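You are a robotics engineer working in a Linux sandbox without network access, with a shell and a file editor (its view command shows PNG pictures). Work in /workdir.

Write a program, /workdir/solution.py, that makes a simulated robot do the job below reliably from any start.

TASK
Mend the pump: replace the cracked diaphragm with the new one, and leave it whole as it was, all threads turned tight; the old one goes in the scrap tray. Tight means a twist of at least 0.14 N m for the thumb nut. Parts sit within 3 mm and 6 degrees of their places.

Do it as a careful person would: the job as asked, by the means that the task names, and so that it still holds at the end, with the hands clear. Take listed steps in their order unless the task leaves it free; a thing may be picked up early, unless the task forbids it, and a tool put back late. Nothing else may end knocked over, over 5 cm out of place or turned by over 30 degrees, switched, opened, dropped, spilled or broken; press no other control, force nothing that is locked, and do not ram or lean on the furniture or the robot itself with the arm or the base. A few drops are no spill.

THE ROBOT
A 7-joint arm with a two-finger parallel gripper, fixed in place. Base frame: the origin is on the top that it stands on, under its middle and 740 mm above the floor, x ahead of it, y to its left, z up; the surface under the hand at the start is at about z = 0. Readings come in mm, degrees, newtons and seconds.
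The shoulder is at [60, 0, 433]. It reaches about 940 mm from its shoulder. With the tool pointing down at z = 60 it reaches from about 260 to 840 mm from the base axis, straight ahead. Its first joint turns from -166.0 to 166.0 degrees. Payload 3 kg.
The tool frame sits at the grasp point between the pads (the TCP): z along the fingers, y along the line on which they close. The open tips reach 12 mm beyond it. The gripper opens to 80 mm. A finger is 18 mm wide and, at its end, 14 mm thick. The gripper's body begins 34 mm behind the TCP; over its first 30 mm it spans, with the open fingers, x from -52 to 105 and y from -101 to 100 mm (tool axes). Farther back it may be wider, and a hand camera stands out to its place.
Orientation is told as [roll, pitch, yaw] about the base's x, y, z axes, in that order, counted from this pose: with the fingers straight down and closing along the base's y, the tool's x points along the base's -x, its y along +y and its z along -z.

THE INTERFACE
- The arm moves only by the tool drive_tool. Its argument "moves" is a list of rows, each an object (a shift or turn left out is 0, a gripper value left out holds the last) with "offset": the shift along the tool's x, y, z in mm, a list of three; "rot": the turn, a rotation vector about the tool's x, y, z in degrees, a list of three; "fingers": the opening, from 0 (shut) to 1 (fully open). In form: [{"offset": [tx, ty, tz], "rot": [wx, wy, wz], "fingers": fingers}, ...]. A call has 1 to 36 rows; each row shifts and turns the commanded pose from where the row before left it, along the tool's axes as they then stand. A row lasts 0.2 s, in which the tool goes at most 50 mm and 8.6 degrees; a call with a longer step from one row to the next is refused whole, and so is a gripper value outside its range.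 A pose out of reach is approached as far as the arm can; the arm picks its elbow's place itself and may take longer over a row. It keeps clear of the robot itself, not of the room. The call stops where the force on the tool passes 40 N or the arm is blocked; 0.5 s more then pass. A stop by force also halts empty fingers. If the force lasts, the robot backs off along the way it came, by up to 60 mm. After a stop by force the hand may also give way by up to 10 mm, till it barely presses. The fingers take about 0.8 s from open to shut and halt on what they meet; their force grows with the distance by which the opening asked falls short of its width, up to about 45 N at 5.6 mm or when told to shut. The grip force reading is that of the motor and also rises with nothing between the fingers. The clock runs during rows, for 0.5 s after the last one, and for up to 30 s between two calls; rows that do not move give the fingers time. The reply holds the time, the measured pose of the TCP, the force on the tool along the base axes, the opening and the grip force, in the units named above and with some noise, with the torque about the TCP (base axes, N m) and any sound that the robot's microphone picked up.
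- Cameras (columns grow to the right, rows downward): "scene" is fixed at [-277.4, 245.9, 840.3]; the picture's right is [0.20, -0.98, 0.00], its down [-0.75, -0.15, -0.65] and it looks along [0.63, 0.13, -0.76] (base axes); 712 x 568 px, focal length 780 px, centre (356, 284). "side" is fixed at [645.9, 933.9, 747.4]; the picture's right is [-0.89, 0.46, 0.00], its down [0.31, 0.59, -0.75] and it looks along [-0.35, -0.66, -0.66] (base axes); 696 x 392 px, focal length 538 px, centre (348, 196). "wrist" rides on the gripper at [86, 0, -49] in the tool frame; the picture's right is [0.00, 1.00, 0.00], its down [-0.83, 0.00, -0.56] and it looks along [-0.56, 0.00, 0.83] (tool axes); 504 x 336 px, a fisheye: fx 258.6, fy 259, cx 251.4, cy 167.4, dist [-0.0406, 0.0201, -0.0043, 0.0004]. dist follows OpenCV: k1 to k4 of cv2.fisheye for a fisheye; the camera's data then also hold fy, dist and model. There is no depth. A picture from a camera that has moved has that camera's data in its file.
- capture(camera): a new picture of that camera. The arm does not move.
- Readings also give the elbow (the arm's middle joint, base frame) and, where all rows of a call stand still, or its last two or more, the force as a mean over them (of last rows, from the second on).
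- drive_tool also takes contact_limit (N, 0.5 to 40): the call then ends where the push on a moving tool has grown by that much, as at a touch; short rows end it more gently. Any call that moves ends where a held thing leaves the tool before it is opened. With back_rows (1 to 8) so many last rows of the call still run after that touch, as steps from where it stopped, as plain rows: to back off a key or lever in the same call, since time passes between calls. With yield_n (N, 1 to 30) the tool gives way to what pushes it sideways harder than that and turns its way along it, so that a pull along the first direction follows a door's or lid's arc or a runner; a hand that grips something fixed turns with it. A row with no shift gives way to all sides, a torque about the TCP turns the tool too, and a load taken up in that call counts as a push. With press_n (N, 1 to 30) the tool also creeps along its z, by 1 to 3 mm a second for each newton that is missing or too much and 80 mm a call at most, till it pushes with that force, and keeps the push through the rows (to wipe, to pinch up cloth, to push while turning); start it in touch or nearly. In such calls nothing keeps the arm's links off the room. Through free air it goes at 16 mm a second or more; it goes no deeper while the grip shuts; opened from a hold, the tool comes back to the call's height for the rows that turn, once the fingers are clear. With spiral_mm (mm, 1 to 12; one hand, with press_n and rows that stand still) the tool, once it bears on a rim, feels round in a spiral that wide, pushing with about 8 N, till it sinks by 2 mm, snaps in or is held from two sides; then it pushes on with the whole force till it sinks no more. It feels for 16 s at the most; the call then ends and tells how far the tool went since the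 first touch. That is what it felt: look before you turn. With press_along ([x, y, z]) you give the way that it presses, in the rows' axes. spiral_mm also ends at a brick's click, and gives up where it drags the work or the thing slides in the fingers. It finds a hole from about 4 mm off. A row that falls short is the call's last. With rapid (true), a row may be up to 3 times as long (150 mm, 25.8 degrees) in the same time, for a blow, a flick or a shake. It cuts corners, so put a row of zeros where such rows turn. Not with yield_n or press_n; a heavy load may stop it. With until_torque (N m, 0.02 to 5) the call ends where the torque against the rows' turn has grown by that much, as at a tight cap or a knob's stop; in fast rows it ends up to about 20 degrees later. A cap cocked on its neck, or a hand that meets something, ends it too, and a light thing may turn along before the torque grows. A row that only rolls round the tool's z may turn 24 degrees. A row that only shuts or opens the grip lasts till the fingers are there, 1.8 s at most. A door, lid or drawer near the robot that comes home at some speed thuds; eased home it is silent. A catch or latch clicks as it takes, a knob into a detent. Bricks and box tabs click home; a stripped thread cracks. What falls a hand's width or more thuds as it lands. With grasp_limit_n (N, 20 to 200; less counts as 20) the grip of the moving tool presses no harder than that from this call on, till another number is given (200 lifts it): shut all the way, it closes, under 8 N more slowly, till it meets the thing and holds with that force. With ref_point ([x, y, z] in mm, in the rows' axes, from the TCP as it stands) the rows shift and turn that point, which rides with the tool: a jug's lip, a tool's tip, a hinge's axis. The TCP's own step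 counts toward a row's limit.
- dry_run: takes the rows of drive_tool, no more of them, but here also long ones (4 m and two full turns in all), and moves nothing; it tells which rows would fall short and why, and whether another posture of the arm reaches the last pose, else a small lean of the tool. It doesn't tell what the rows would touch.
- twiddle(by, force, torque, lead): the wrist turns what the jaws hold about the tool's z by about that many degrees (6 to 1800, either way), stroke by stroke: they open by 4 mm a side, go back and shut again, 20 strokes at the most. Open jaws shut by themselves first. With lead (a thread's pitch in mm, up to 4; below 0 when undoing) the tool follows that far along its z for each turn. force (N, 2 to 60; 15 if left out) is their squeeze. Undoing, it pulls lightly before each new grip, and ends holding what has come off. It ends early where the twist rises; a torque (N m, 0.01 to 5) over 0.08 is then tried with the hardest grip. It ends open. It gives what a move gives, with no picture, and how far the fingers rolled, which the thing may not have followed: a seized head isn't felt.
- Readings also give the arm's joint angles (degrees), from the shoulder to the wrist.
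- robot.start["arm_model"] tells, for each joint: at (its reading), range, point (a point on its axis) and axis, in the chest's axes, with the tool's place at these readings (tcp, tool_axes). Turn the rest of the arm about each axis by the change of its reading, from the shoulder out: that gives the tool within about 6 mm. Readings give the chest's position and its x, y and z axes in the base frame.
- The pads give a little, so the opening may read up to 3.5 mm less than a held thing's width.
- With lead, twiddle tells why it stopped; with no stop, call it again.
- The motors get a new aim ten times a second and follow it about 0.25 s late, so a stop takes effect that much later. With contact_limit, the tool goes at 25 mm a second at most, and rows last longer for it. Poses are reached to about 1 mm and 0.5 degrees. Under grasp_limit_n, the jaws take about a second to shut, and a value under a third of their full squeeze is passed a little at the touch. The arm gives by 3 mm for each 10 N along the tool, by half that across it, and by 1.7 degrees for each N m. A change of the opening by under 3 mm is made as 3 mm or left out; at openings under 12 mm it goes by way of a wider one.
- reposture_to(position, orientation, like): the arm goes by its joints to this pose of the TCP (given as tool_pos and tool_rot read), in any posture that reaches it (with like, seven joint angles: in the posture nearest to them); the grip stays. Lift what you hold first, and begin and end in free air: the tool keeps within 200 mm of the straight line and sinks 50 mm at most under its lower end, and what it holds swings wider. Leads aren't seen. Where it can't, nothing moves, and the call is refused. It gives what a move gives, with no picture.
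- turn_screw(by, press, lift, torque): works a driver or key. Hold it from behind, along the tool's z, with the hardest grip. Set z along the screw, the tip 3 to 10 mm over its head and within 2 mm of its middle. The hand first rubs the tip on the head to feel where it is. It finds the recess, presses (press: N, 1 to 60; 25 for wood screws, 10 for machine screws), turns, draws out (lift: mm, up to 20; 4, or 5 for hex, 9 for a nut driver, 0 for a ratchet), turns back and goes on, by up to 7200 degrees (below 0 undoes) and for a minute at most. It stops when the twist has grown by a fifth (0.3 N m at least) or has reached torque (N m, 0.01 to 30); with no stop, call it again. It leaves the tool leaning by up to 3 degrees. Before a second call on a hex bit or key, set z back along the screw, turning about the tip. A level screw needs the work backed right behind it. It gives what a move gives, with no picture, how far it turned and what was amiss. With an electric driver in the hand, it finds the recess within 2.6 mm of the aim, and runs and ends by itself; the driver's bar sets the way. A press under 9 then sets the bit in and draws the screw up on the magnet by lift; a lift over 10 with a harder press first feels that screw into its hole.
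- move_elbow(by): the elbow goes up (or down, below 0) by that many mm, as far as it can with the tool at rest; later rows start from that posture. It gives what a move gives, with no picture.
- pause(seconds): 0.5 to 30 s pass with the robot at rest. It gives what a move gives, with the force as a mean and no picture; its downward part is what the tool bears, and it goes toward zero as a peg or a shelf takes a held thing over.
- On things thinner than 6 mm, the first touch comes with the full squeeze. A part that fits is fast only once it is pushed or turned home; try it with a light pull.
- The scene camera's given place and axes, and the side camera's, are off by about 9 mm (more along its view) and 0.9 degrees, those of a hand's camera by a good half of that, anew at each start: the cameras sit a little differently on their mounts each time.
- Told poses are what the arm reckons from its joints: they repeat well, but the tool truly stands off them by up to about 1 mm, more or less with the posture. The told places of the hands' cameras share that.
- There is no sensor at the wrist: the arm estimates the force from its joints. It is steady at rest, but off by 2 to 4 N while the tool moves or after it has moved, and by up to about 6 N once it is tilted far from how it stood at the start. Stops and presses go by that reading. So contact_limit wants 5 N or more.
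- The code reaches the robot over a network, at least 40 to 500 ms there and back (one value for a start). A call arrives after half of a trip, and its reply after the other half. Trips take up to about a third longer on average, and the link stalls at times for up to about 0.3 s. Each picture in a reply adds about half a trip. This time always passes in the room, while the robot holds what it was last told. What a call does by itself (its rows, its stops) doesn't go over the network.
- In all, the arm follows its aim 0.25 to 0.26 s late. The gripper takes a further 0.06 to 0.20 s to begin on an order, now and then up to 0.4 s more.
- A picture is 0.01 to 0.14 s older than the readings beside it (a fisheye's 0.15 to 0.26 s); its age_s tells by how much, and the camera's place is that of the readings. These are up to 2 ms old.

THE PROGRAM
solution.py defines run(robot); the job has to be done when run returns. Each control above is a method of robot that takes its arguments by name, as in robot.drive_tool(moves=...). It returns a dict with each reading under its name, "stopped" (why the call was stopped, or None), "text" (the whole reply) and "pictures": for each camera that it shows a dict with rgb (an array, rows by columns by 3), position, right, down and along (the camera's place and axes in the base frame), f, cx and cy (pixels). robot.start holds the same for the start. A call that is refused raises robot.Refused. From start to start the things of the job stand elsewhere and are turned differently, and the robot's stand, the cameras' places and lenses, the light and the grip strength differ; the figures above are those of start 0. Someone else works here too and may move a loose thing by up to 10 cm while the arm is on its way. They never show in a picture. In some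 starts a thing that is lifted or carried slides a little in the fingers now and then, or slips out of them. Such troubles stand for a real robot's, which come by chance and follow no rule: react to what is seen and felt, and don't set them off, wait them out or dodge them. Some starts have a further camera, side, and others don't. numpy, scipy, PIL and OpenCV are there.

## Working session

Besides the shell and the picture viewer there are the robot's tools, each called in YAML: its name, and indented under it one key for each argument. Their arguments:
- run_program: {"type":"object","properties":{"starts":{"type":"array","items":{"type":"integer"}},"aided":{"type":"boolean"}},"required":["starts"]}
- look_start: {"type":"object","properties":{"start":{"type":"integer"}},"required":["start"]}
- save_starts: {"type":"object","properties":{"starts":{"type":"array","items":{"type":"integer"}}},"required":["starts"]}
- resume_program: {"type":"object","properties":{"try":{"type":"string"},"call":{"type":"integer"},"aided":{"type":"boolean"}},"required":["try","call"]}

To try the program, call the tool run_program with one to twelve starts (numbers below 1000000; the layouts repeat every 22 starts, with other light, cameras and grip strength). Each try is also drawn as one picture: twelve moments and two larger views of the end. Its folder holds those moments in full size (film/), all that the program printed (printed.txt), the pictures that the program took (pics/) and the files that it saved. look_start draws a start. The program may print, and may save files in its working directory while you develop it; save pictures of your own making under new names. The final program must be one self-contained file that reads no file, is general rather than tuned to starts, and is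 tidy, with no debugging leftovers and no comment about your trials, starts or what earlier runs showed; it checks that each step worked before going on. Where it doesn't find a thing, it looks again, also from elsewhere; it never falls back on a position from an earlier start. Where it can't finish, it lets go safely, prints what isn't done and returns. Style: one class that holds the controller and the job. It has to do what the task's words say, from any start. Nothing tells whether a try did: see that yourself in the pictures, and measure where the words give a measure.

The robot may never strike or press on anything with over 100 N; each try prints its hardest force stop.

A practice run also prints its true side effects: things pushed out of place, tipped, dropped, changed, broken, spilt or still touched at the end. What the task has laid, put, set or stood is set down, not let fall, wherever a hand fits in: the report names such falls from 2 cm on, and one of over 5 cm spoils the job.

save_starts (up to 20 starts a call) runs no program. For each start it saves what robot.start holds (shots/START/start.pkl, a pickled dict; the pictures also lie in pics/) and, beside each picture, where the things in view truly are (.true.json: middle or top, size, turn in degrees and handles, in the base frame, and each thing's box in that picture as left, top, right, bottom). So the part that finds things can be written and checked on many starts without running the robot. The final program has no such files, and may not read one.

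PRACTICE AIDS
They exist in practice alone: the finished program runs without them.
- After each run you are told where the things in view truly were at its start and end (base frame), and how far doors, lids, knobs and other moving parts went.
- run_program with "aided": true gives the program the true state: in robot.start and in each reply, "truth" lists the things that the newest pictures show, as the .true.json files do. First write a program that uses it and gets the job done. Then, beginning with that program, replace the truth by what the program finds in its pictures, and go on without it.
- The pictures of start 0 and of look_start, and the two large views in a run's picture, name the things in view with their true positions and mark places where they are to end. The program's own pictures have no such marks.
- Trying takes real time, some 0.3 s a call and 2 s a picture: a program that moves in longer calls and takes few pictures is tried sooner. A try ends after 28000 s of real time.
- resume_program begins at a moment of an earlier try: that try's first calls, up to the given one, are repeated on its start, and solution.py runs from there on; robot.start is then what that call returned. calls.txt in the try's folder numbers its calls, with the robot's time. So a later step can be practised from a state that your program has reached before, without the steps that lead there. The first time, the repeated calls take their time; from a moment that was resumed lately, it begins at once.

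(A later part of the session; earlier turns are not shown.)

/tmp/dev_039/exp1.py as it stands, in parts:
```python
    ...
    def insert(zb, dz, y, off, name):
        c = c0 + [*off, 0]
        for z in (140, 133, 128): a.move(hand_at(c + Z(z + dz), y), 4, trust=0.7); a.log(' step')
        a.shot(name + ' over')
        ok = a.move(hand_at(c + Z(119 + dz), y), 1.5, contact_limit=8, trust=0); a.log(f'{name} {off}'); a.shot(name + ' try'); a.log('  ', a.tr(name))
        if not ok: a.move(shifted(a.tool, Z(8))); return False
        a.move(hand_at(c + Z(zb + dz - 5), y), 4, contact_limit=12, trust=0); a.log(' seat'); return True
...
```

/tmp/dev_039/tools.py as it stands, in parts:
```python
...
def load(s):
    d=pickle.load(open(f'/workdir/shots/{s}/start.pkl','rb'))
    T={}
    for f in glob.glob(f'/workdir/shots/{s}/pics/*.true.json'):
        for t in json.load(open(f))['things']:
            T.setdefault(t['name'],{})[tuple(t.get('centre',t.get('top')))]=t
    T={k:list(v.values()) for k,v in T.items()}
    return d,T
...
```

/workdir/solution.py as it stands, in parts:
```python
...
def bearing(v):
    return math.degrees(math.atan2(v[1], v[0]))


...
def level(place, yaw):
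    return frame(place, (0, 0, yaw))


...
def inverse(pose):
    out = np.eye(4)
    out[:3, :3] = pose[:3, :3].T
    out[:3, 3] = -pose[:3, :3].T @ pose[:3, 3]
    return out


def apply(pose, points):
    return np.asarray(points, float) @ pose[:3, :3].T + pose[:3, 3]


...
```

```bash
cd /workdir; sed -n 480,951p dev/job.py
```

```text
        """Leans of the tool for standing the held part on the bench: as upright as the bench allows, then less."""
        axis = self.grip[:3, 2] * (1 if self.held.body is NUT or self.grip[2, 2] < 0 else -1)
        about, points = unit(np.cross(axis, -UP)), skeleton(hand(round(self.width)))
        for lean in np.arange(min(angle_between(axis, -UP), 60), -3, -2):
            tool = self.lowered(hand_at((0, 0, 0), 0) @ frame(turn=lean * about), 0)
            if (apply(tool, points)[:, 2] + 3 * (points[:, 2] > -1)).min() > 2.5:
                break
        return [frame(turn=share * lean * about) for share in ((1, 0.8, 0.4, 0) if lean > 6 else (1,))]

    def standing(self):
        """A free spot of the bench, and the pose of the tool that stands the held part on it."""
        spots = self.free_spots(self.held)[:160]
        for stance in self.stances():
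            for spot in spots[:10] + spots[10::4]:
                for strain in (0, -45, 45, -90, 90, -135, 135):
                    tool = hand_at(spot, easy_yaw(spot) + strain) @ stance
                    tool = self.lowered(shifted(tool, (spot - (tool @ self.grip)[:3, 3]) * [1, 1, 0]), 0)
                    if self.room_to_lay(tool) > 2 and self.reachable(tool):
                        return spot, tool
        raise RuntimeError(f'there is no room to put the {self.held.name} down')

    def swivel(self, tool):
        """From a pose at which a part, held by a lug, stands on edge: the poses that lay it over on its underside."""
        pivot, about = apply(inverse(self.grip), 8 * UP), tool[:3, 1]
        part, poses = tool @ self.grip, []
        for tilt in np.arange(tilt_of(part) - 6, 10, -6):
            points = apply(part, skeleton(self.held.body))
            foot = points[points[:, 2].argmin()]
            part = rested(self.held.body, frame(foot, 6 * about) @ frame(-foot) @ part, 0)
            turned = frame(turn=np.interp(tilt, (10, 64), (-ON_EDGE, 0)) * about) @ tool
            poses.append(shifted(turned, apply(part, pivot) - apply(turned, 8 * UP) - 2.5 * UP))
        return poses, part

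    def tipping(self):
        """A free spot of the bench and the pose of the tool that stands the held part on edge there."""
        for spot in self.free_spots(self.held)[:240:3]:
            for strain in (0, 30, -30, 60, -60, 90, -90, 120, -120):
                tool = hand_at(spot, easy_yaw(spot) + strain, ON_EDGE)
                tool = self.lowered(shifted(tool, -28 * unit(np.cross(tool[:3, 1], UP))), 0)
                poses = self.swivel(tool)[0]
                if (self.gaps(self.leaflet, forearm(tool)).min() > 160 and self.room_to_lay(tool) > 10
                        and self.room(poses[::2], 25) > 2 and self.reachable(tool, *poses[::4])):
                    return spot, tool
        raise RuntimeError(f'there is no room to turn the {self.held.name} over')

    def scrapping(self):
        """Poses of the tool that lay the held part in the tray, the plainest first."""
        options, points = [], apply(self.grip, skeleton(self.held.body))
        for x, y, lean, strain in itertools.product(range(-40, 41, 10), range(-20, 21, 10), (0, 12, -12, 24, -24, 32),
                                                    range(-135, 136, 15)):
            place = apply(self.tray.pose, (x, y, 0))
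            tool = frame(place, polar(lean, azimuth(place) + 90)) @ hand_at((0, 0, 0), easy_yaw(place) + strain)
            inside = np.abs(apply(inverse(self.tray.pose) @ tool, points)[:, :2]).max(0)
            tool = shifted(tool, (TRAY_FLOOR - apply(tool, points)[:, 2].min()) * UP)
            stretch = math.hypot(*wrist_offset(tool))
            if inside[0] < 68 and inside[1] < 58 and stretch < 708:
                cost = abs(lean) + math.hypot(x, y) / 5 + abs(strain) / 30 + max(0, 330 - stretch) / 3
                options.append((cost, tool))
        return [tool for _, tool in sorted(options, key=lambda option: option[0])]

    # ------------------------------------------------------------ handling

    def pick(self, part, far_views):
        """Takes a located part and lifts it clear; tells whether it is in the hand."""
        grip = self.best_grip(part)
        if grip is None:
            self.unwind()
            grip = self.best_grip(part)
        if grip is None:
            raise RuntimeError(f'the {part.name} lies where the hand cannot take it')
        tool, opening = grip
        part.astray = True
        part.shunned.append(tool)
        self.fingers(opening)
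        if not self.travel(backed(tool, 45)):
            return False
        view, around = self.look(), self.scene(part)
        found = fit([*far_views, view], part.body, part.pose, around, LOOSE)
        if (fit([view], part.body, found.pose, around, (0.5,) * 6, (2,)).score < LIKELY
                or angle_between(found.pose[:3, 2], part.pose[:3, 2]) > 15):
            return False
        mend = correction(part, part.pose, found.pose)
        tool, part.pose = mend @ tool, mend @ part.pose
        self.move(backed(tool, 28), step=15)
        self.feel(tool, 10, step=5)
        if math.dist(self.tool[:3, 3], tool[:3, 3]) < 3:
            self.fingers(0)
            if max(part.width / 7 + 1, opening - 25) < self.width < opening - 4:
                self.held, self.grip = part, inverse(self.tool) @ part.pose
                return self.lift_off()
            self.fingers(opening)
        self.move(backed(self.aim, 45), step=10)
        return False

    def lift_off(self):
        """Draws the held part back until it is clear of the studs or of what it lay among."""
        bottom = (self.aim @ self.grip)[2, 3]
        way = 35.0 if tilt_of(self.aim) < 172 else max(12.0, STUD_TIP + 6 - bottom if bottom > 60 else 0)
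        free = self.feel(backed(self.aim, way), 25, step=5)
        if self.dropped():
            return False
        if free:
            self.held.shunned.clear()
        else:
            self.let_go()
        return free

    def let_go(self):
        """Opens the fingers and leaves the held part where it is."""
        part = self.held
        part.pose, part.astray, part.fell, self.held = self.tool @ self.grip, True, False, None
        self.fingers(self.width + 10)
        self.move(shifted(self.aim, 16 * UP), step=8)
        self.rise()

    def set_down(self, tool, top):
        """Lowers the held part onto a top at a pose of the tool and lets go; tells whether it did."""
        if not self.travel(raised(tool, tool[2, 3] + 32)):
            return False
        self.measure_grip()
        tool = self.lowered(tool, top)
        self.move(shifted(tool, 14 * UP), step=10)
        if not self.dropped():
            self.feel(shifted(tool, -6 * UP), 6, step=3)
        if self.held is None or self.dropped() or self.tool[2, 3] > tool[2, 3] + 9:
            return False
        part = self.held
        self.let_go()
        part.pose, part.astray = level((*part.pose[:2, 3], top), yaw_of(part.pose)), tilt_of(part.pose) > 8
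        return True

    def turn_over(self, tool):
        """Stands the held part on edge and lays it over, so that its lug swivels between the fingers."""
        if not self.travel(shifted(tool, 14 * UP)):
            return
        self.feel(shifted(tool, -12 * UP), 6, step=3)
        if self.dropped():
            return
        part, (poses, laid) = self.held, self.swivel(tool)
        poses = [shifted(pose, (self.tool[2, 3] - tool[2, 3]) * UP) for pose in poses]
        self.drive([{'fingers': 0}], trust=0.0, grasp_limit_n=20)
        self.drive(self.rows_to(poses, 4, 4), trust=0.0, contact_limit=30)
        self.let_go()
        self.drive([{}], grasp_limit_n=200)
        part.pose = level(laid[:3, 3] * [1, 1, 0], yaw_of(laid))

    def looks_free(self, spot, radius):
        """Tells whether the bench round a spot shows nothing dark or coloured."""
        disc = spot + np.array([polar(r * radius, a) for r in (0.2, 0.45, 0.7, 0.9) for a in range(0, 360, 15)])
        colour, shown = bench_colours(self.look(), disc, self.scene())
        return np.sum(shown & ((colour[:, 0] < -0.3) | (np.abs(colour[:, 1:]).max(1) > 0.2))) < 3

    def park(self):
        """Stands the held part on a spot of the bench that is seen to be free; one held by a lug is turned over."""
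        self.measure_grip()
        while self.held is not None:
            part = self.held
            by_lug = self.width < part.width - 30 and tilt_of(self.grip) < 20 and self.grip[0, 3] < -35
            spot, tool = self.tipping() if by_lug else self.standing()
            over = hand_at(spot, yaw_of(tool)) if by_lug else tool
            if self.travel(raised(over, max(self.ceiling(over), 150))) and self.looks_free(spot, part.elbow_room):
                if by_lug:
                    self.turn_over(tool)
                else:
                    self.set_down(tool, 0)
            if self.held is not None:
                self.taken_spots.append((spot, 25.0))

    def scrap(self):
        """Lays the held part in the tray."""
        self.locate(self.tray)
        if self.held is None:
            return
        self.measure_grip()
        roomy = (tool for tool in self.scrapping() if self.room_to_lay(tool) > 2)
        tool = next((tool for tool in itertools.islice(roomy, 500) if self.reachable(tool)), None)
        if tool is None:
            raise RuntimeError('the hand does not reach into the scrap tray')
        self.set_down(tool, TRAY_FLOOR)

    def slide_down(self, tool, clear):
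        """Lowers the held part over the studs to a pose of the tool; if it sticks on the way, draws it back up."""
        for above in (clear + 2, clear - 3):
            self.move(shifted(tool, above * UP), step=4, trust=0.7)
        if self.dropped():
            return
        if self.feel(shifted(tool, (clear - 14) * UP), 8, step=1.5):
            self.feel(shifted(tool, -5 * UP), 12)
        if self.dropped():
            return
        if self.tool[2, 3] < tool[2, 3] + 2.2:
            part = self.held
            self.let_go()
            part.astray = False
        else:
            self.feel(shifted(self.aim, (tool[2, 3] + clear + 4 - self.aim[2, 3]) * UP), 25)
            self.dropped()

    def thread_on(self):
        """Puts the held part over the studs and down on its seat; a poor grip is first mended on the bench."""
        part = self.held
        clear, seen = STUD_TIP + 7 - part.seat, self.measure_grip()
        tool = self.seating(part, self.grip)
        if seen and self.width > part.width - 15 and tilt_of(tool) > 176 and abs(wrist_strain(tool)) < WRIST_SPAN + 14:
            if not self.travel(shifted(tool, (clear + 10) * UP)):
                return
            for x, y, turn in PLATE_NUDGES:
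                if not self.measure_grip() or self.room([self.seating(part, self.grip)], self.width + 10) < 0.3:
                    break
                nudge = self.pump @ level((x, y, 0), turn) @ inverse(self.pump)
                self.slide_down(nudge @ self.seating(part, self.grip), clear)
                if self.held is None:
                    return
        self.park()

    def bring(self, part, put, there):
        """Takes a part and puts it somewhere, over again until it is seen to be there."""
        for _ in range(TRIES):
            if self.held is None:
                views = self.locate(part)
                if there(part):
                    return
                if not self.pick(part, views):
                    continue
            put()
        raise RuntimeError(f'the {part.name} would not go to its place')

    def parked(self, part):
        return part.pose[2, 3] < 30 and math.dist(part.pose[:2, 3], self.pump[:2, 3]) > 100

    def in_tray(self, part):
        """Tells whether a part lies in the tray; one that fell in is laid in again if the hand can take it."""
        if self.on_pump(part):
            return False
        self.locate(self.tray)
        x, y, z = apply(inverse(self.tray.pose) @ part.pose, part.height / 2 * UP)
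        return abs(x) < 55 and abs(y) < 45 and z < 16 and not (part.fell and self.best_grip(part))

    def close_views(self, z):
        """Two views of the pump's top from close by."""
        place = self.pump[:3, 3]
        self.travel(hand_at(place + z * UP, easy_yaw(place) - 60))
        first = self.look()
        self.drive(roll(-120) + [{}])
        return [first, self.look()]

    def at_home(self, part, home, views):
        """Tells whether views show a part at a pose."""
        found = fit(views, part.body, part.pose, self.scene(part), LOOSE)
        off = inverse(home) @ found.pose
        good = (found.score > LIKELY and np.linalg.norm(off[:3, 3]) < 2.5 and tilt_of(off) < 6
                and abs(wrap(yaw_of(off), part.repeat)) < 4)
        part.pose = home if good else found.pose
        return good

    def seated(self, part):
        """Tells whether a part is seen to sit in its place in the pump."""
        return self.on_pump(part) and self.at_home(part, shifted(self.pump, part.seat * UP), self.close_views(165))

    # ------------------------------------------------------------ the nuts

    def on_thread(self, lug, z):
        """The pose of a nut on a stud."""
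        return self.pump @ frame(polar(STUD_CIRCLE, lug, z))

    def over_stud(self, lug, strain, z=TURNING_HEIGHT):
        """The tool's pose on a stud's axis, with the last joint so far from the middle of its range."""
        stud = apply(self.pump, polar(STUD_CIRCLE, lug, z))
        return hand_at(stud, easy_yaw(stud) + strain)

    def straddle(self, pose):
        """Lowers the open fingers round a nut on its stud."""
        self.fingers(34)
        for _ in range(3):
            if self.travel(shifted(pose, 16 * UP)):
                self.feel(pose, 10)
                if math.dist(self.tool[:3, 3], pose[:3, 3]) < 3.5:
                    return
            self.unwind()
        raise RuntimeError('the fingers do not get round a thumb nut')

    def regrip(self, start):
        """Opens and rolls the fingers back to a stroke's beginning."""
        self.drive([{'fingers': 34 / 80}] + roll(wrist_strain(self.aim) - wrist_strain(start)))
        self.move(start)

    def strokes(self, lug, way, count):
        """Turns a nut on (way 1) or off (way -1) stroke by stroke, and ends open at a stroke's beginning."""
        start = self.over_stud(lug, way * STROKE / 2)
        stroke = [{'fingers': 0}] + roll(way * STROKE, PITCH) + [{}, {'fingers': 34 / 80}] + roll(-way * STROKE)
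        for _ in range(count):
            if not self.drive(self.rows_to([start]) + stroke):
                self.straddle(start)
        self.move(start)

    def pull_test(self):
        """Pulls lightly at the held nut; tells whether the thread holds the hand back."""
        self.drive([{'offset': [0, 0, -2]}], trust=0.0)
        before = self.tool[2, 3]
        self.drive([{'offset': [0, 0, -1.5]}] * 2 + [{}], trust=0.0)
        return self.tool[2, 3] - before < 1.7

    def release_nut(self, lug, way):
        """Eases the pull on a nut, opens, and goes back to a stroke's beginning."""
        self.drive([{'offset': [0, 0, 2]}] * 2, trust=0.0)
        self.regrip(self.over_stud(lug, way * STROKE / 2))

    def hold_nut(self, nut):
        """Notes that the fingers hold a nut that stood loose on its stud."""
        self.held, self.grip = nut, frame((TURNING_HEIGHT - NUT_START) * UP, (0, 180, 0))

    def unscrew(self, nut, lug):
        """Turns a nut off its stud and stands it on the bench."""
        self.straddle(self.over_stud(lug, -STROKE / 2))
        self.strokes(lug, -1, STROKES)
        for _ in range(TRIES):
            self.drive([{'fingers': 0}] + roll(-STROKE, PITCH), trust=0.0)
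            if not self.pull_test():
                break
            self.release_nut(lug, -1)
        else:
            raise RuntimeError('a thumb nut does not come off')
        self.hold_nut(nut)
        self.lift_off()
        self.bring(nut, self.park, self.parked)

    def catch(self, lug):
        """Gives the held nut its first turn on a stud; tells whether the thread has caught it."""
        self.drive([{'offset': [0, 0, 0.7]}] + roll(STROKE, PITCH), trust=0.0)
        if self.dropped():
            return False
        if self.pull_test():
            self.held.pose, self.held = self.on_thread(lug, NUT_START), None
            self.release_nut(lug, 1)
            return True
        self.feel(shifted(self.aim, 8 * UP), 15)
        self.dropped()
        return False

    def start_nut(self, lug):
        """Sets the held nut on its stud and starts it; a poor grip is first mended on the bench."""
        start = self.over_stud(lug, STROKE / 2, STUD_TIP + 16 + self.held.grip)
        for x, y in NUT_NUDGES:
            if tilt_of(start @ self.grip) > 10:
                break
            if not self.travel(start):
                return False
            if not self.measure_grip() or tilt_of(start @ self.grip) > 6 or math.hypot(*self.grip[:2, 3]) > 2.8:
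                break
            stud = apply(self.pump, polar(STUD_CIRCLE, lug, NUT_START) + (x, y, 0))
            tool = shifted(start, stud - (start @ self.grip)[:3, 3])
            if tool[2, 3] < TURNING_HEIGHT - 1.5:
                break
            for above in (12, 6):
                self.move(shifted(tool, above * UP), step=4, trust=0.7)
            if not self.dropped():
                self.feel(shifted(tool, -5 * UP), 6, step=1)
            if self.held is not None and not self.dropped() and self.catch(lug):
                return True
            if self.held is None:
                return False
        self.park()
        return False

    def on_stud(self, nut, lug):
        place = apply(inverse(self.pump) @ nut.pose, (0, 0, 0))
        return tilt_of(nut.pose) < 12 and math.dist(place[:2], polar(STUD_CIRCLE, lug)[:2]) < 5 and 112 < place[2] < 129

    def screw_on(self, nut, lug):
        """Fetches a nut and runs it down its stud."""
        for _ in range(TRIES):
            views = self.locate(nut) if self.held is None else None
            if self.held is None and self.on_stud(nut, lug):
                self.straddle(self.over_stud(lug, STROKE / 2))
                self.fingers(0)
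                self.hold_nut(nut)
                caught = self.catch(lug)
            else:
                caught = (self.held is not None or self.pick(nut, views)) and self.start_nut(lug)
            if caught:
                self.strokes(lug, 1, STROKES)
                nut.pose = self.on_thread(lug, NUT_SEAT)
                return
        raise RuntimeError('a thumb nut does not catch on its stud')

    def stands_firm(self, lug):
        """Turns a nut on by a stroke of small steps; tells whether it stood a tight nut's twist and the full grip.

        The fingers then skid round it, and their opening wavers as the knurls pass.
        """
        self.straddle(self.over_stud(lug, STROKE / 2))
        self.fingers(0)
        twists, widths = [], [self.width]
        for _ in range(round(STROKE / 12)):
            self.drive([{'rot': [0, 0, 12]}], trust=0.0)
            twists.append(self.reply['wrist_torque'][2])
            widths.append(self.width)
        self.fingers(34)
        gripped = abs(np.median(widths) - self.nuts[0].width) < 3
        return gripped and np.sum(np.abs(np.diff(widths)) > 0.05) >= KNURLS and np.ptp(twists) > TIGHT

    def tighten(self):
        """Goes round the nuts until all stand firm in the same round; tells for each whether it did."""
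        for turn in range(6):
            firm = [self.stands_firm(lug) for lug in LUGS]
            if all(firm) and turn > 0:
                break
        return firm

    # ------------------------------------------------------------ the steps in their order

    def take_apart(self):
        """Stands the nuts, the head and the valve plate with its ring on the bench; the nuts leave the others room."""
        for part in (self.head, self.valve):
            self.taken_spots += [(spot, part.elbow_room) for spot in self.free_spots(part)[:1]]
        for nut, lug in zip(self.nuts, LUGS):
            self.unscrew(nut, lug)
        self.taken_spots.clear()
        for part in (self.head, self.valve):
            self.bring(part, self.park, self.parked)

    def scrap_old(self):
        self.bring(self.old, self.scrap, self.in_tray)

    def build_up(self):
        """Seats the parts from the bottom up; the ring rides on the valve plate and is fetched only if it came off."""
        for part in (self.new, self.valve, self.ring, self.head):
            if part is self.ring:
                self.valve.body, part.pose = BARE_VALVE, shifted(self.pump, part.seat * UP)
            self.bring(part, self.thread_on, self.seated)

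    def fasten(self):
        """Runs all nuts down, then tightens them; one that is not felt tight and seen low is fitted anew."""
        loose = list(zip(self.nuts, LUGS))
        for again in range(3):
            for nut, lug in loose:
                if again:
                    self.unscrew(nut, lug)
                self.screw_on(nut, lug)
            tight, views = self.tighten(), self.close_views(CRUISE)
            loose = [(nut, lug) for nut, lug, firm in zip(self.nuts, LUGS, tight)
                     if not (firm and self.at_home(nut, self.on_thread(lug, NUT_SEAT), views))]
            if not loose:
                return
        raise RuntimeError('a thumb nut does not come tight')

    def withdraw(self):
        """Puts down whatever is held, at worst right under the hand, and takes the hand clear."""
        if self.held is not None:
            with contextlib.suppress(*self.troubles):
                self.park()
        if self.held is not None:
            self.feel(self.lowered(self.aim, -3), 6)
            self.let_go()
        self.fingers(max(self.width, 40))
        self.rise()
        self.move(shifted(self.aim, max(0.0, 280 - self.aim[2, 3]) * UP))

    def work(self):
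        """Does the steps in their order and tells how it went."""
        steps = [('find the pump', self.survey), ('take the pump apart', self.take_apart),
                 ('lay the cracked diaphragm in the scrap tray', self.scrap_old),
                 ('fit the new diaphragm, the valve plate and the head', self.build_up),
                 ('turn the thumb nuts tight', self.fasten)]
        try:
            while steps:
                steps[0][1]()
                steps.pop(0)
            print('The pump is mended.')
        except self.troubles as trouble:
            print(f'Stopped: {trouble}. Not done: ' + '; '.join(name for name, _ in steps) + '.')
        self.withdraw()
```

```bash
cd /workdir; cat dev/dbg.py; cat dev/parts.py; cat dev/odd.py; cat /tmp/ed.py
```

```text
import pickle, traceback, time
CLUMSY = 0.0
class Dbg(PumpRepair):
    def __init__(self, robot):
        self.logf = open('log.txt', 'w'); self.shots = []; self.depth = 0; self.drops = 0; self.rng = np.random.default_rng(sum(int(np.asarray(p['rgb'], float).sum()) for p in robot.start['pictures'].values()))
        super().__init__(robot)
    def log(self, *a):
        print(f"{self.reply['time']:.0f}", ' ' * self.depth + ' '.join(str(x) for x in a), file=self.logf, flush=True)
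    def reachable(self, pose, *further):
        ok = super().reachable(pose, *further)
        if not ok:
            self.nos = getattr(self, 'nos', 0) + 1
            if self.nos % 40 == 20: self.log('NO', self.nos, _d(pose), self.robot.dry_run(moves=self.rows_to([*self.way_to(pose), *further], 150, 40))['text'][:200])
        return ok
    lastw = None
    def fingers(self, opening):
        super().fingers(opening)
        if opening == 0: self.lastw = self.width
    def look(self):
        c = self.robot.capture(camera='wrist'); p = c['pictures']['wrist']
        view = make_view(p); view.pose = view.pose @ self.mount; view.hand = [(hand(self.width), self.tool)]
        q = {k: v for k, v in p.items() if k != 'rgb'}; q['png'] = cv2.imencode('.png', np.asarray(p['rgb']))[1]
        self.shots.append(dict(tag=f"{self.reply['time']:.0f}s", pic=q, tool=self.tool, w=self.width, mount=self.mount, pump=self.pump, truth=c.get('truth'),
                               poses=[i.pose for i in self.things], held=self.held and [i is self.held for i in self.things].index(True), names=[i.name for i in self.things], bare=self.valve.body is BARE_VALVE, grip=self.grip, limits=self.ground is not None and (self.ground, self.walls)))
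        view.n = len(self.shots) - 1
        return view
    def stands_firm(self, lug):
        def yaw():
            T = [t for t in self.robot.capture(camera='wrist').get('truth') or [] if 'nut' in t['name']]
            t = min(T, key=lambda t: math.dist(t['centre'][:2], self.on_thread(lug, 0)[:2, 3]), default=None)
            return t and (round(t['yaw']), t['centre'][2])
        a = yaw(); self.felt = [], []; r = super().stands_firm(lug)
        self.log('FIRM', r, a, yaw(), lug, *self.felt); return r
    def drive(self, rows, trust=0.5, **o):
        if CLUMSY and self.held is not None and not o and len(rows) > 4 and not any('fingers' in x for x in rows) and abs(rows[0].get('rot', [0, 0, 0])[2]) < 10 and self.rng.random() < CLUMSY and self.drops < 5:
            k = self.rng.integers(0, min(len(rows), 30) - 1); rows = [dict(x) for x in rows[:k + 3]] + [{}] * 2; rows[k]['fingers'] = (self.width + 8) / 80
            super().drive(rows, trust); super().drive([{'fingers': 0}]); self.log('CLUMSY', self.held.name, self.reply['tool_pos']); self.drops += 1
            return False
        ok = super().drive(rows, trust, **o); r = self.reply
        if rows == [{'rot': [0, 0, 12]}]: self.felt[0].append(r['wrist_torque'][2]); self.felt[1].append(self.width)
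        why = (r['stopped'] or 'SHORT').replace('the force on the tool', 'F').replace('stopped in ', '')
        if not ok: self.log('!', r['tool_pos'], round(r['tool_rot'][2]), 'w', r['gripper_width'], 'q', round(r['joint angles'][2]), round(r['joint angles'][6]), why[:20] if 'changed' in why or 'torque' in why else why[:60])
        for k in r:
            if 'sound' in k or 'hear' in k or 'micro' in k: self.log('SOUND', r[k])
        return ok
def _d(x):
    if isinstance(x, np.ndarray) and x.shape == (4, 4): return f"({x[0,3]:.1f},{x[1,3]:.1f},{x[2,3]:.1f} y{yaw_of(x):.1f} t{min(tilt_of(x),180-tilt_of(x)) if tilt_of(x)>150 else tilt_of(x):.1f}{'v' if tilt_of(x)>150 else ''})"
    if isinstance(x, np.ndarray): return str(x.round().astype(int).tolist())
    if hasattr(x, 'name'): return x.name.split()[0]
    if hasattr(x, 'score'): return f"{x.score:.2f}{_d(x.pose)}"
    if isinstance(x, tuple): return ' '.join(map(_d, x))
    if isinstance(x, float): return f'{x:.0f}'
    if isinstance(x, list) and x and hasattr(x[0], 'colour'): return ''.join(map(_d, x))
    if hasattr(x, 'colour'): return f"#{getattr(x,'n','')}"
    return '' if x is None or callable(x) or isinstance(x, list) else str(x)
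def _wrap(name, top):
    f = getattr(PumpRepair, name)
    def g(self, *a, **k):
        if top: self.log(name, *map(_d, a)); self.depth += 1
        try: r = f(self, *a, **k)
        finally: self.depth -= top
        more = ''
        if name == 'measure_grip': more = f"#{len(self.shots)-1} {_d(self.grip)} w{self.width}"
        if name == 'pull_test': more = f"F {self.reply['ft_force'][2]} z {self.tool[2,3]}"
        if name == 'survey': more = f"{_d(self.pump)} mount {self.mount[:3,3].round(1)}"
        if name == 'tighten': more = str(r)
        if name == 'pick' and not r: more = f'w{self.lastw}'
        if name == 'dropped' and not r: return r
        if name == 'locate': more = _d(a[0].pose)
        if name == 'at_home': more = _d(self.lastfit)
        if not top or more or r is False: self.log(name + '=', *([] if top else map(_d, a)), _d(r), more)
        return r
    setattr(Dbg, name, g)
for _n in 'turn_over survey unscrew bring pick park scrap thread_on screw_on start_nut tighten unwind set_down withdraw'.split(): _wrap(_n, 1)
for _n in 'locate recognise measure_grip best_grip at_home pull_test dropped'.split(): _wrap(_n, 0)
_fit = fit
def fit(*a, **k):
    Dbg.lastfit = _fit(*a, **k); return Dbg.lastfit
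def run(robot):
    job = Dbg(robot)
    try: job.work()
    except Exception: traceback.print_exc(file=job.logf); print(traceback.format_exc()[-300:])
    finally: job.logf.flush(); pickle.dump(job.shots, open('shots.pkl', 'wb'))
# ---------------------------------------------------------------- the things, each with its origin amid its underside

LUGS = (90.0, 210.0, 330.0)
STUD_CIRCLE, NUT_HEAD = 40.0, 21.0


def lugged(paint, height, holes=True):
    """The pieces of a round plate with a lug for each stud."""
    pieces = [rod(paint, (0, 0, 0), 28.4, height)]
    for a in LUGS:
        pieces += [rod(paint, polar(STUD_CIRCLE, a), 7.5, height), block(paint, polar(32, a), 6, 5.2, height, a)]
        if holes:
            pieces += [rod('hole', polar(STUD_CIRCLE, a, z), 3.1, 0.05) for z in (-0.05, height)]
    return pieces


def diaphragm(paint):
    return solid(lugged(paint, 12) + [rod('white', polar(15, a + 180, 12), 7.3, 0.3) for a in LUGS])


NUT = solid([rod('brass', (0, 0, 0), 5.75, 16.2), rod('brass', (0, 0, 16.2), 12.3, 9.8)]
            + [rod('hole', (0, 0, z), 2.1, 0.05) for z in (-0.05, 26)])
RING = solid([rod('orange', (0, 0, 0), 27, 4.6), rod('hand', (0, 0, 4.6), 23, 0.02)])
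BARE_VALVE = solid(lugged('white', 12.2) + [rod('white', (0, 0, 12.2), 19, 4.45)]
                   + [rod('black', polar(12, a + 180, 16.65), 4.8, 0.05) for a in LUGS])
VALVE = joined([(BARE_VALVE, frame()), (RING, frame(12 * UP))])
HEAD = solid(lugged('black', 8) + [rod('black', (0, 0, 8), 23.3, 12.3), rod('black', (0, 0, 8), 21, 15)]
             + [rod('slate', (s * 22, 0, 14.7), 5.5, 24, (0, s * 90, 0)) for s in (-1, 1)]
             + [block('grey', (0, 0, 23), 13, 1.8, 0.05)])
MOTOR = solid([block('grey', (0, 0, 0), 70, 55, 5), rod('grey', (0, 0, 5), 36, 10), rod('black', (0, 0, 15), 29, 50)]
              + [(p, shifted(q, 65 * UP), s, r) for p, q, s, r in lugged('grey', 15, False)]
              + [rod('grey', polar(STUD_CIRCLE, a, 80), 2.5, 45) for a in LUGS])
OLD, NEW = diaphragm('brown'), diaphragm('blue')
TRAY = solid([block('yellow', (0, 0, 0), 75, 65, 4)] + [block('yellow', (s * 73, 0, 0), 2, 65, 28) for s in (-1, 1)]
             + [block('yellow', (0, s * 63, 0), 75, 2, 28) for s in (-1, 1)])
LEAFLET = solid([('paper', frame(turn=(-28, 0, 0)), (210, 1.5, 301), False), block('hand', (0, 72, 0), 208, 70, 2)])
PUMP = joined([(MOTOR, frame()), (OLD, frame(80 * UP)), (VALVE, frame(92 * UP)), (HEAD, frame(109 * UP))]
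              + [(NUT, frame(polar(STUD_CIRCLE, a, 118))) for a in LUGS])


@functools.lru_cache(maxsize=32)
def hand(opening):
    """The gripper with its wrist and camera, in the tool's frame."""
    pieces = [block('hand', (0, 0, -100), 32, 102, 66), block('hand', (-39, 0, -100), 14, 18, 66),
              block('hand', (0, 0, -250), 46, 46, 150), block('hand', (16, 16, -160), 46, 46, 60),
              block('hand', (87, 0, -66), 19, 15, 32), block('hand', (50, 0, -70), 19, 10, 16)]
    for side in (-1, 1):
        pieces += [block('hand', (0, side * (opening / 2 + 7), -12), 9, 7, 24),
                   block('hand', (0, side * (opening / 2 + 17), -34), 11, 13, 22)]
    return solid(pieces)


def thing(name, body, paint, across, height, **traits):
    """Something loose on the bench, and what is known of where it is.

    The paint is that of the patch that gives it away, and across is the least and the most width of that patch.
    """
    usual = dict(
        seat=None,                      # the height of its underside in the whole pump
        repeat=120.0,                   # the turn after which it looks the same
        lies=(0, 180),                  # the tilts at which it comes to rest on a top
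        lodges=(18, 38, 60, 142, 162),  # further tilts, on or against other things
        sure=0.72,                      # the score of a fit that needs no second look
        width=56.0,                     # between the fingers
        grip=14.2,                      # the height of the TCP over its underside
        sinks=0.0,                      # how far it drops into its seat once let go
        rolls=0.0,                      # how far it is apt to roll after a fall
        elbow_room=57.0)                # the radius of bench that it needs
    state = dict(
        pose=None,
        astray=False,                   # its pose is no more than a guess
        fell=False,                     # it has left the hand without being set down
        shunned=[])                     # grips that have failed
    return Record(name=name, body=body, paint=paint, across=across, height=height, **{**usual, **traits}, **state)


"""irregular events of runs: odd.py PREFIX"""
import sys,glob,re,collections
for r in sorted(glob.glob(f'/workdir/runs/{sys.argv[1]}*')):
    L=open(r+'/log.txt').read().splitlines(); c=collections.Counter(l.split()[1] for l in L if len(l.split())>1)
    dry=open(r+'/calls.txt').read().count('dry_run')
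    print('==',r.split('/')[-1],'picks',c['pick'],'parks',c['park'],'unwind',c['unwind'],'recog',c['recognise='],'dry',dry,'|',open(r+'/printed.txt').read().strip()[:70])
    for l in L:
        if re.search(r'SHORT|dropped|CLUMSY|SOUND|(pick|grip|down|nut|tighten)= False|at_home.*False|blocked|passed|Error|File',l) or (' ! ' in l and not re.search('F changed|torque g|held thing',l)): print('  ',re.sub(' +',' ',l)[:120])
def sub(f,a,b):
    f='/workdir/dev/'+f; s=open(f).read(); assert s.count(a)==1,(f,a[:60],s.count(a)); open(f,'w').write(s.replace(a,b))
def between(f,a,b,new):
    f='/workdir/dev/'+f; s=open(f).read(); assert s.count(a)==1,(f,a,s.count(a)); i=s.index(a); k=s.index(b,i) if b else len(s); open(f,'w').write(s[:i]+new+s[k:])
```

```bash
cd /workdir; cat dev/geom.py | sed -n 1,120p; for d in runs/051*; do echo $d; cat $d/log.txt | cut -c1-150; done | head -120
```

```text
"""Mends a diaphragm pump: thumb nuts, head and valve plate off, the diaphragm swapped, all built up and made tight.

Things are found by fitting simple solids to the edges in the cameras' pictures. Each handling step is checked by
sight or by feel and is done over if it failed. Lengths are in mm, angles in degrees, poses 4 x 4 in the base frame.
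"""
import contextlib
import functools
import itertools
import math
import re
from types import SimpleNamespace as Record

import cv2
import numpy as np
from scipy import ndimage
from scipy.optimize import least_squares
from scipy.spatial.distance import cdist
from scipy.spatial.transform import Rotation
from scipy.stats import siegelslopes

# ---------------------------------------------------------------- poses

UP = np.array([0.0, 0.0, 1.0])
FINGERS_DOWN = np.diag([-1.0, 1.0, -1.0])


def wrap(angle, period=360.0):
    return (angle + period / 2) % period - period / 2


def polar(radius, angle, z=0.0):
    return np.array([radius * math.cos(math.radians(angle)), radius * math.sin(math.radians(angle)), z])


def bearing(v):
    return math.degrees(math.atan2(v[1], v[0]))


def unit(v):
    return v / np.maximum(np.linalg.norm(v, axis=-1, keepdims=True), 1e-9)


def frame(place=(0, 0, 0), turn=(0, 0, 0)):
    """A 4 x 4 pose from a place and a rotation vector in degrees."""
    pose = np.eye(4)
    pose[:3, :3] = Rotation.from_rotvec(turn, degrees=True).as_matrix()
    pose[:3, 3] = place
    return pose


def level(place, yaw):
    return frame(place, (0, 0, yaw))


def hand_at(place, yaw, lean=0.0):
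    """The tool pointing down; a positive lean tips the hand away from its camera's side."""
    pose = level(place, yaw) @ frame(turn=(0, lean, 0))
    pose[:3, :3] = pose[:3, :3] @ FINGERS_DOWN
    return pose


def inverse(pose):
    out = np.eye(4)
    out[:3, :3] = pose[:3, :3].T
    out[:3, 3] = -pose[:3, :3].T @ pose[:3, 3]
    return out


def apply(pose, points):
    return np.asarray(points, float) @ pose[:3, :3].T + pose[:3, 3]


def shifted(pose, by):
    return frame(by) @ pose


def yaw_of(pose):
    return bearing(pose[:3, 1]) - 90.0


def tilt_of(pose):
    return angle_between(pose[:3, 2], UP)


def angle_between(a, b):
    return math.degrees(math.acos(np.clip(unit(a) @ unit(b), -1, 1)))


def turn_between(a, b):
    """The rotation vector, in degrees and in a's axes, that turns a into b."""
    return Rotation.from_matrix(a[:3, :3].T @ b[:3, :3]).as_rotvec(degrees=True)


def alike(a, b):
    """Tells whether two poses are about the same."""
    return math.dist(a[:3, 3], b[:3, 3]) < 15 and np.linalg.norm(turn_between(a, b)) < 17


# ---------------------------------------------------------------- cameras

def colour_of(rgb):
    """Brightness and two hues of each pixel, against the picture's middling grey."""
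    rgb = np.asarray(rgb, np.float32)[..., :3] + 3
    top = rgb.max(2)
    neutral = (rgb.min(2) > 0.75 * top) & (top > 60)
    rgb = rgb / (np.median(rgb[neutral], 0) if neutral.any() else 128)
    mean = rgb.mean(2)
    return np.dstack([0.35 * np.log(mean), *(-np.diff(rgb, axis=2).transpose(2, 0, 1) / (mean + 0.1))])


def make_view(picture):
    """A picture with its camera's pose and lens."""
    pose = np.eye(4)
    u, _, vt = np.linalg.svd(np.array([picture['right'], picture['down'], picture['along']], float).T)
    pose[:3, :3] = u @ vt
    pose[:3, 3] = picture['position']
    light = (np.asarray(picture['rgb'], np.float32)[..., :3] / 255) ** 1.8
    return Record(colour=colour_of(picture['rgb']), light=light, pose=pose, hand=[], dist=picture.get('dist'),
                  focal=np.array([picture['f'], picture.get('fy', picture['f'])], float),
                  centre=np.array([picture['cx'], picture['cy']], float))
runs/051_start240
m True [-259.5, 331.4, 419.8] 180 [90, -19, 42, 136, 15, 60, -58] elbow [5, -46, 752] None []
e True [-259.4, 331.5, 419.9] 180 [90, -19, 42, 136, 15, 60, -58] elbow [5, -46, 752] None []
m True [-296.3, 301.6, 419.7] 180 [91, -19, 46, 134, 15, 60, -52] elbow [2, -48, 751] None []
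e True [-296.3, 301.6, 419.8] 180 [103, -16, 35, 135, 10, 59, -48] elbow [19, -32, 755] None []
m True [-322.9, 262.3, 419.9] 180 [105, -18, 38, 135, 13, 59, -44] elbow [19, -46, 754] None []
e True [-323.0, 262.3, 419.8] 180 [139, -14, 7, 136, 2, 58, -36] elbow [50, -4, 759] None []
m True [-333.6, 217.3, 419.9] 180 [140, -16, 10, 138, 4, 58, -32] elbow [60, -19, 759] None []
e True [-333.6, 217.5, 419.9] 180 [140, -16, 10, 138, 4, 58, -32] elbow [59, -19, 759] None []
m True [-333.3, 172.0, 420.0] -180 [142, -20, 14, 141, 6, 59, -28] elbow [74, -37, 757] None []
e True [-333.3, 172.1, 419.9] -180 [142, -20, 14, 141, 6, 59, -28] elbow [74, -36, 757] None []
m True [-326.0, 127.4, 456.7] -180 [142, -27, 18, 141, 9, 66, -26] elbow [103, -67, 750] None []
e True [-326.0, 127.5, 456.6] -180 [142, -27, 18, 141, 9, 66, -26] elbow [102, -67, 750] None []
m True [-306.9, 87.5, 533.5] 180 [144, -35, 18, 135, 10, 78, -23] elbow [140, -90, 736] None []
e True [-307.0, 87.7, 533.3] 180 [158, -33, 7, 136, 4, 78, -17] elbow [155, -48, 742] None []
m True [-281.2, 51.0, 610.4] 180 [143, -40, 19, 127, 12, 92, -22] elbow [161, -109, 724] None []
e True [-281.3, 51.0, 610.2] 180 [154, -39, 12, 127, 7, 91, -16] elbow [173, -74, 730] None []
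m True [-247.3, 18.4, 685.9] 180 [143, -43, 18, 116, 13, 105, -20] elbow [171, -117, 717] None []
e True [-247.6, 18.5, 685.9] 180 [150, -42, 15, 117, 10, 104, -16] elbow [180, -93, 722] None []
m True [-205.4, -5.7, 762.5] -159 [140, -43, 18, 103, 14, 118, -41] elbow [167, -121, 717] None []
e True [-205.3, -5.7, 762.9] -159 [148, -42, 15, 103, 11, 117, -37] elbow [177, -97, 722] None []
m True [-156.4, -17.8, 839.4] -155 [140, -39, 16, 85, 13, 132, -44] elbow [150, -105, 729] None []
e True [-156.3, -18.0, 839.4] -155 [156, -37, 11, 85, 8, 131, -35] elbow [167, -64, 735] None []
m True [-103.4, -16.8, 880.2] -154 [144, -36, 11, 74, 11, 142, -44] elbow [150, -84, 736] None []
e True [-103.5, -16.8, 880.2] -154 [144, -36, 11, 74, 11, 142, -44] elbow [150, -84, 736] None []
m True [-51.1, -1.1, 880.0] -160 [139, -41, 7, 75, 8, 145, -49] elbow [164, -104, 724] None []
e True [-51.1, -1.1, 880.0] -160 [139, -41, 7, 75, 8, 145, -49] elbow [164, -104, 725] None []
m True [-3.0, 29.3, 879.8] 175 [131, -44, 3, 76, 4, 148, -39] elbow [161, -122, 719] None []
e True [-3.1, 29.3, 879.8] 175 [131, -44, 3, 76, 4, 148, -39] elbow [161, -122, 719] None []
m True [31.7, 75.6, 879.6] 131 [113, -42, 0, 76, 0, 146, -18] elbow [121, -140, 722] None []
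e True [31.7, 75.5, 879.6] 131 [113, -42, 0, 76, 0, 146, -18] elbow [121, -140, 722] None []
m True [50.9, 129.0, 880.5] 114 [106, -38, -3, 76, -3, 142, -12] elbow [100, -123, 733] None []
e True [50.9, 128.8, 880.5] 114 [106, -38, -3, 76, -3, 142, -12] elbow [100, -123, 733] None []
m True [56.2, 186.4, 880.4] 111 [107, -32, -5, 73, -4, 139, -12] elbow [95, -90, 745] None []
e True [56.2, 186.2, 880.4] 111 [107, -32, -5, 73, -4, 139, -12] elbow [95, -90, 745] None []
m True [47.0, 242.4, 880.2] 113 [106, -24, -6, 68, -4, 136, -15] elbow [84, -51, 755] None []
e True [47.0, 242.5, 880.2] 113 [106, -24, -6, 68, -4, 136, -15] elbow [84, -51, 755] None []
m True [23.8, 294.9, 880.8] 117 [109, -16, -7, 61, -3, 134, -17] elbow [73, -5, 759] None []
e True [23.7, 295.0, 880.7] 117 [109, -16, -7, 61, -3, 134, -17] elbow [73, -5, 759] None []
m True [74.9, 501.2, 681.7] 133 [107, -7, -17, 89, -2, 98, -43] elbow [72, 44, 757] None []
e True [74.8, 501.1, 681.9] 133 [107, -7, -17, 89, -2, 98, -43] elbow [72, 43, 757] None []
m True [74.0, 502.1, 379.9] 133 [105, -4, -16, 132, -1, 53, -44] elbow [68, 59, 754] None []
e True [74.0, 502.1, 380.1] 133 [105, -4, -16, 132, -1, 53, -44] elbow [68, 59, 754] None []
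runs/051_start880064
refused it found no way there; nothing moved
m True [-242.6, 341.7, 420.3] 180 [83, -21, 45, 136, 17, 61, -62] elbow [-5, -54, 748] None []
refused it found no way there; nothing moved
m True [-282.3, 314.7, 420.1] 180 [85, -21, 50, 135, 18, 60, -56] elbow [-8, -57, 747] None []
r True [-313.7, 279.6, 420.0] -180 [136, -13, 7, 135, 2, 58, -38] elbow [48, -2, 759] None []
r True [-331.3, 235.8, 419.5] -180 [144, -15, 4, 137, 1, 58, -32] elbow [58, -6, 760] None []
r True [-333.9, 189.4, 419.7] -180 [150, -18, 4, 140, 2, 58, -27] elbow [75, -17, 759] None []
r True [-329.3, 144.8, 425.4] -180 [154, -23, 5, 143, 2, 59, -22] elbow [99, -27, 756] None []
r True [-316.0, 103.3, 501.9] -180 [140, -33, 21, 138, 12, 73, -26] elbow [123, -91, 740] None []
r True [-291.5, 66.1, 578.5] -180 [139, -40, 22, 131, 14, 87, -25] elbow [148, -118, 725] None []
r True [-262.4, 30.1, 655.7] -180 [137, -44, 22, 121, 15, 100, -24] elbow [159, -135, 714] None []
r True [-222.9, 2.3, 732.4] -161 [141, -44, 18, 109, 14, 113, -40] elbow [169, -122, 716] None []
r True [-175.9, -14.6, 808.9] -156 [139, -41, 16, 93, 14, 127, -44] elbow [158, -115, 723] None []
r True [-124.2, -19.0, 880.0] -154 [137, -35, 14, 72, 13, 141, -46] elbow [132, -94, 737] None []
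r True [-72.0, -8.7, 880.1] -156 [153, -39, 7, 75, 7, 143, -40] elbow [174, -70, 731] None []
r True [-21.0, 15.5, 880.0] -171 [150, -43, 3, 76, 3, 146, -34] elbow [191, -80, 722] None []
r True [19.9, 55.3, 879.8] 146 [116, -44, 1, 76, 2, 148, -28] elbow [128, -142, 719] None []
r True [44.9, 107.1, 880.5] 118 [92, -40, 1, 76, 1, 144, -24] elbow [62, -139, 729] None []
r True [56.6, 163.6, 879.7] 111 [86, -34, 1, 74, 1, 140, -23] elbow [51, -109, 741] None []
r True [53.3, 220.3, 880.4] 112 [86, -27, 3, 71, 2, 137, -23] elbow [51, -71, 752] None []
r True [34.4, 274.4, 880.1] 115 [91, -20, 2, 65, 1, 135, -21] elbow [57, -28, 758] None []
r True [75.5, 500.2, 680.2] 133 [88, -7, 0, 90, 0, 97, -45] elbow [61, 43, 757] None []
r True [74.7, 500.2, 379.8] 133 [84, -5, 4, 132, 0, 53, -45] elbow [60, 57, 755] None []
runs/051_start880130
refused it found no way there; nothing moved
m True [-255.7, 333.7, 560.7] -180 [101, -21, 27, 119, 10, 80, -55] elbow [31, -51, 754] None []
r True [-293.5, 305.2, 560.1] -180 [133, -17, 6, 118, 2, 79, -42] elbow [65, -17, 759] None []
r True [-321.7, 266.4, 560.0] -180 [140, -18, 5, 119, 1, 79, -36] elbow [69, -16, 759] None []
r True [-333.4, 221.3, 559.9] 180 [145, -20, 5, 121, 2, 79, -31] elbow [80, -22, 758] None []
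r True [-332.5, 175.7, 559.5] -180 [150, -24, 5, 124, 2, 80, -26] elbow [101, -31, 756] None []
r True [-326.3, 131.6, 580.3] 180 [154, -27, 5, 124, 2, 83, -21] elbow [122, -38, 752] None []
r True [-309.1, 90.6, 633.7] -180 [151, -31, 10, 119, 5, 92, -19] elbow [136, -58, 745] None []
r True [-284.2, 54.0, 687.2] -180 [148, -34, 14, 112, 8, 101, -18] elbow [145, -77, 739] None []
r True [-251.3, 20.6, 740.2] 180 [145, -37, 17, 104, 11, 111, -18] elbow [150, -93, 733] None []
r True [-209.4, -4.4, 793.2] -159 [147, -38, 15, 95, 11, 121, -36] elbow [158, -88, 732] None []
r True [-160.6, -17.4, 846.8] -155 [145, -36, 14, 82, 12, 132, -40] elbow [149, -88, 735] None []
r True [-107.8, -17.3, 880.4] -154 [142, -36, 12, 73, 12, 142, -45] elbow [145, -88, 736] None []
r True [-55.2, -2.8, 880.3] -158 [152, -40, 5, 76, 6, 144, -40] elbow [181, -72, 728] None []
r True [-6.9, 26.0, 880.2] 179 [145, -43, 1, 76, 2, 147, -30] elbow [188, -90, 720] None []
r True [28.6, 70.8, 879.8] 134 [106, -43, 1, 76, 2, 146, -26] elbow [102, -149, 721] None []
r True [50.4, 123.7, 880.1] 114 [89, -38, 1, 76, 1, 142, -24] elbow [56, -132, 732] None []
r True [57.0, 181.1, 879.5] 111 [87, -32, 1, 74, 1, 139, -22] elbow [52, -98, 744] None []
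r True [48.9, 237.6, 879.8] 113 [86, -25, 3, 69, 2, 136, -22] elbow [52, -58, 754] None []
r True [26.2, 290.8, 880.1] 117 [92, -17, 3, 62, 1, 134, -21] elbow [57, -12, 759] None []
r True [75.0, 500.1, 679.9] 134 [88, -7, 0, 90, 0, 97, -45] elbow [61, 42, 757] None []
r True [75.3, 500.0, 379.5] 133 [84, -5, 4, 132, 0, 52, -46] elbow [60, 57, 755] None []
```

```bash
cd /workdir; ls shots | wc -l; python3 - <<'E'
import pickle,glob,os,numpy as np,sys
sys.path.insert(0,'/workdir')
from solution import *
rows=[]
for d in glob.glob('shots/*'):
    n=int(os.path.basename(d))
    try: s=pickle.load(open(d+'/start.pkl','rb'))
    except Exception as e: continue
    rows.append((n%22,n,s))
rows.sort(key=lambda r:r[:2])
MAST=np.array([-163,178,0.])
for l,n,s in rows:
    tool=np.array(s['tool_pos']); el=np.array(s['elbow'])
    a,b,_=apply(inverse(level(el,bearing(tool-el))),MAST)
    if l in (20,) or abs(s['joint angles'][0])>100 or n<22:
        print(l,n,np.round(tool).astype(int),np.round(s['joint angles']).astype(int),np.round(el).astype(int),'ahead %.0f left %.0f'%(a,b), np.round(s['pictures']['scene']['position']).astype(int))
E
```

```text
60
0 0 [240 348 415] [ 61 -27   1 148   1  58  62] [ 26 -58 753] ahead 121 left 277 [-277  246  840]
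1 1 [510 204 382] [ 22  -6   2 133   0  53  24] [105  22 756] ahead -181 left 252 [970 487 850]
2 2 [526  56 346] [  4  -6   2 140   0  47   7] [106   7 756] ahead -248 left 201 [ 604 1022  726]
3 3 [480 175 362] [ 19 -10   3 141   1  49  22] [ 81  12 759] ahead -163 left 246 [714 850 753]
4 4 [378 239 363] [ 35 -21   2 152   1  49  36] [ 29 -18 758] ahead -38 left 271 [852 516 928]
5 5 [460 241 348] [ 28  -7   3 140   1  47  31] [ 95  24 757] ahead -143 left 264 [1014 -554  678]
6 6 [421 132 393] [ 18 -26   2 151   1  55  19] [ -4 -16 753] ahead -86 left 236 [1092 -229  656]
7 7 [465 312 330] [ 37   2   1 133   0  46  38] [132  55 747] ahead -158 left 278 [ 428 1016  608]
8 8 [ 48 403 408] [ 66 -26  25 146  12  58  82] [ -1 -51 750] ahead 210 left 186 [ 588 1002  652]
9 9 [443 215 384] [ 27 -15   2 143   1  52  29] [ 55   1 760] ahead -106 left 260 [1183 -288  762]
10 10 [483 -44 361] [ -6 -16   0 147   0  49  -6] [ 55   1 760] ahead -235 left 154 [-263  292 1196]
11 11 [348 420 380] [ 53  -3   2 130   0  53  55] [ 96  54 753] ahead -45 left 284 [ 342 1244  912]
12 12 [ 47 452 406] [ 61 -17  30 138  10  57  84] [ 13  -1 756] ahead 166 left 189 [573 974 830]
13 13 [389 152 363] [ 23 -28   2 157   1  50  24] [ -9 -27 751] ahead -56 left 250 [1034  787  622]
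14 14 [515 -93 353] [ 24 -10 -35 140  -8  48  -6] [ 89 -39 756] ahead -277 left 183 [505 748 774]
15 15 [512 -55 358] [  4 -10 -11 142  -3  48  -5] [ 84 -14 758] ahead -264 left 167 [482 967 738]
16 16 [ 393 -207  398] [-16 -26 -15 149  -8  56 -26] [-10  -1 752] ahead -218 left 90 [1114 -317  781]
17 17 [183 526 387] [ 76   1   1 124   0  55  77] [ 81  88 747] ahead 33 left 258 [330 906 794]
18 18 [127 382 376] [ 78 -24   2 152   1  52  79] [ 47 -51 755] ahead 187 left 248 [839 681 850]
19 19 [288 403 388] [ 59 -11   2 138   0  53  60] [ 68  17 759] ahead 25 left 280 [1102 -106  672]
20 20 [-171  355  398] [  26   68  113  139  -59   87 -192] [279 190 583] ahead 411 left 163 [830 -64 871]
20 880020 [369 410 377] [ 52  -2   1 130   0  53  53] [102  56 752] ahead -62 left 285 [ 353 1190  732]
20 880042 [266 333 329] [ 56 -18   2 155   1  43  57] [ 46 -14 759] ahead 50 left 279 [ 412 1170  715]
20 880064 [-239  334  397] [ 71 -28  58 139  27  60 111] [-42 -81 733] ahead 286 left -2 [ 308 1235  738]
20 880086 [389 381 357] [ 48  -2   1 133   0  49  49] [106  54 752] ahead -82 left 284 [ 696 1340  927]
20 880108 [-124  469  392] [ 58  -8  52 130   8  55 106] [  8  39 753] ahead 183 left 123 [ 540 1392  956]
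20 880130 [-250  325  410] [ 72 -30  57 138  28  62 112] [-42 -90 730] ahead 294 left -12 [ 465 1136  771]
20 880152 [ 30 396 425] [ 68 -28  24 146  13  61  84] [ -3 -66 747] ahead 232 left 177 [334 -68 662]
20 880174 [294 366 335] [ 54 -11   4 147   1  44  57] [ 67  19 759] ahead 7 left 280 [ 372 1175  732]
20 880196 [ 38 426 367] [ 62 -18  30 146  12  50  84] [  8  -9 755] ahead 175 left 184 [ 402 1043  839]
20 880218 [104 362 348] [ 77 -26   6 158   4  48  80] [ 38 -60 753] ahead 204 left 236 [ 487 1464  901]
20 880240 [ 39 529 351] [ 92   2   0 128   0  49  92] [ 56  96 745] ahead 91 left 216 [ 327 1047  867]
20 880262 [-150  482  423] [ 61  -5  52 124   4  60 110] [ 15  52 752] ahead 181 left 121 [ 357 1140  772]
21 21 [313 309 366] [ 48 -21   2 151   1  50  50] [ 34 -24 758] ahead 28 left 281 [972 650 685]
```

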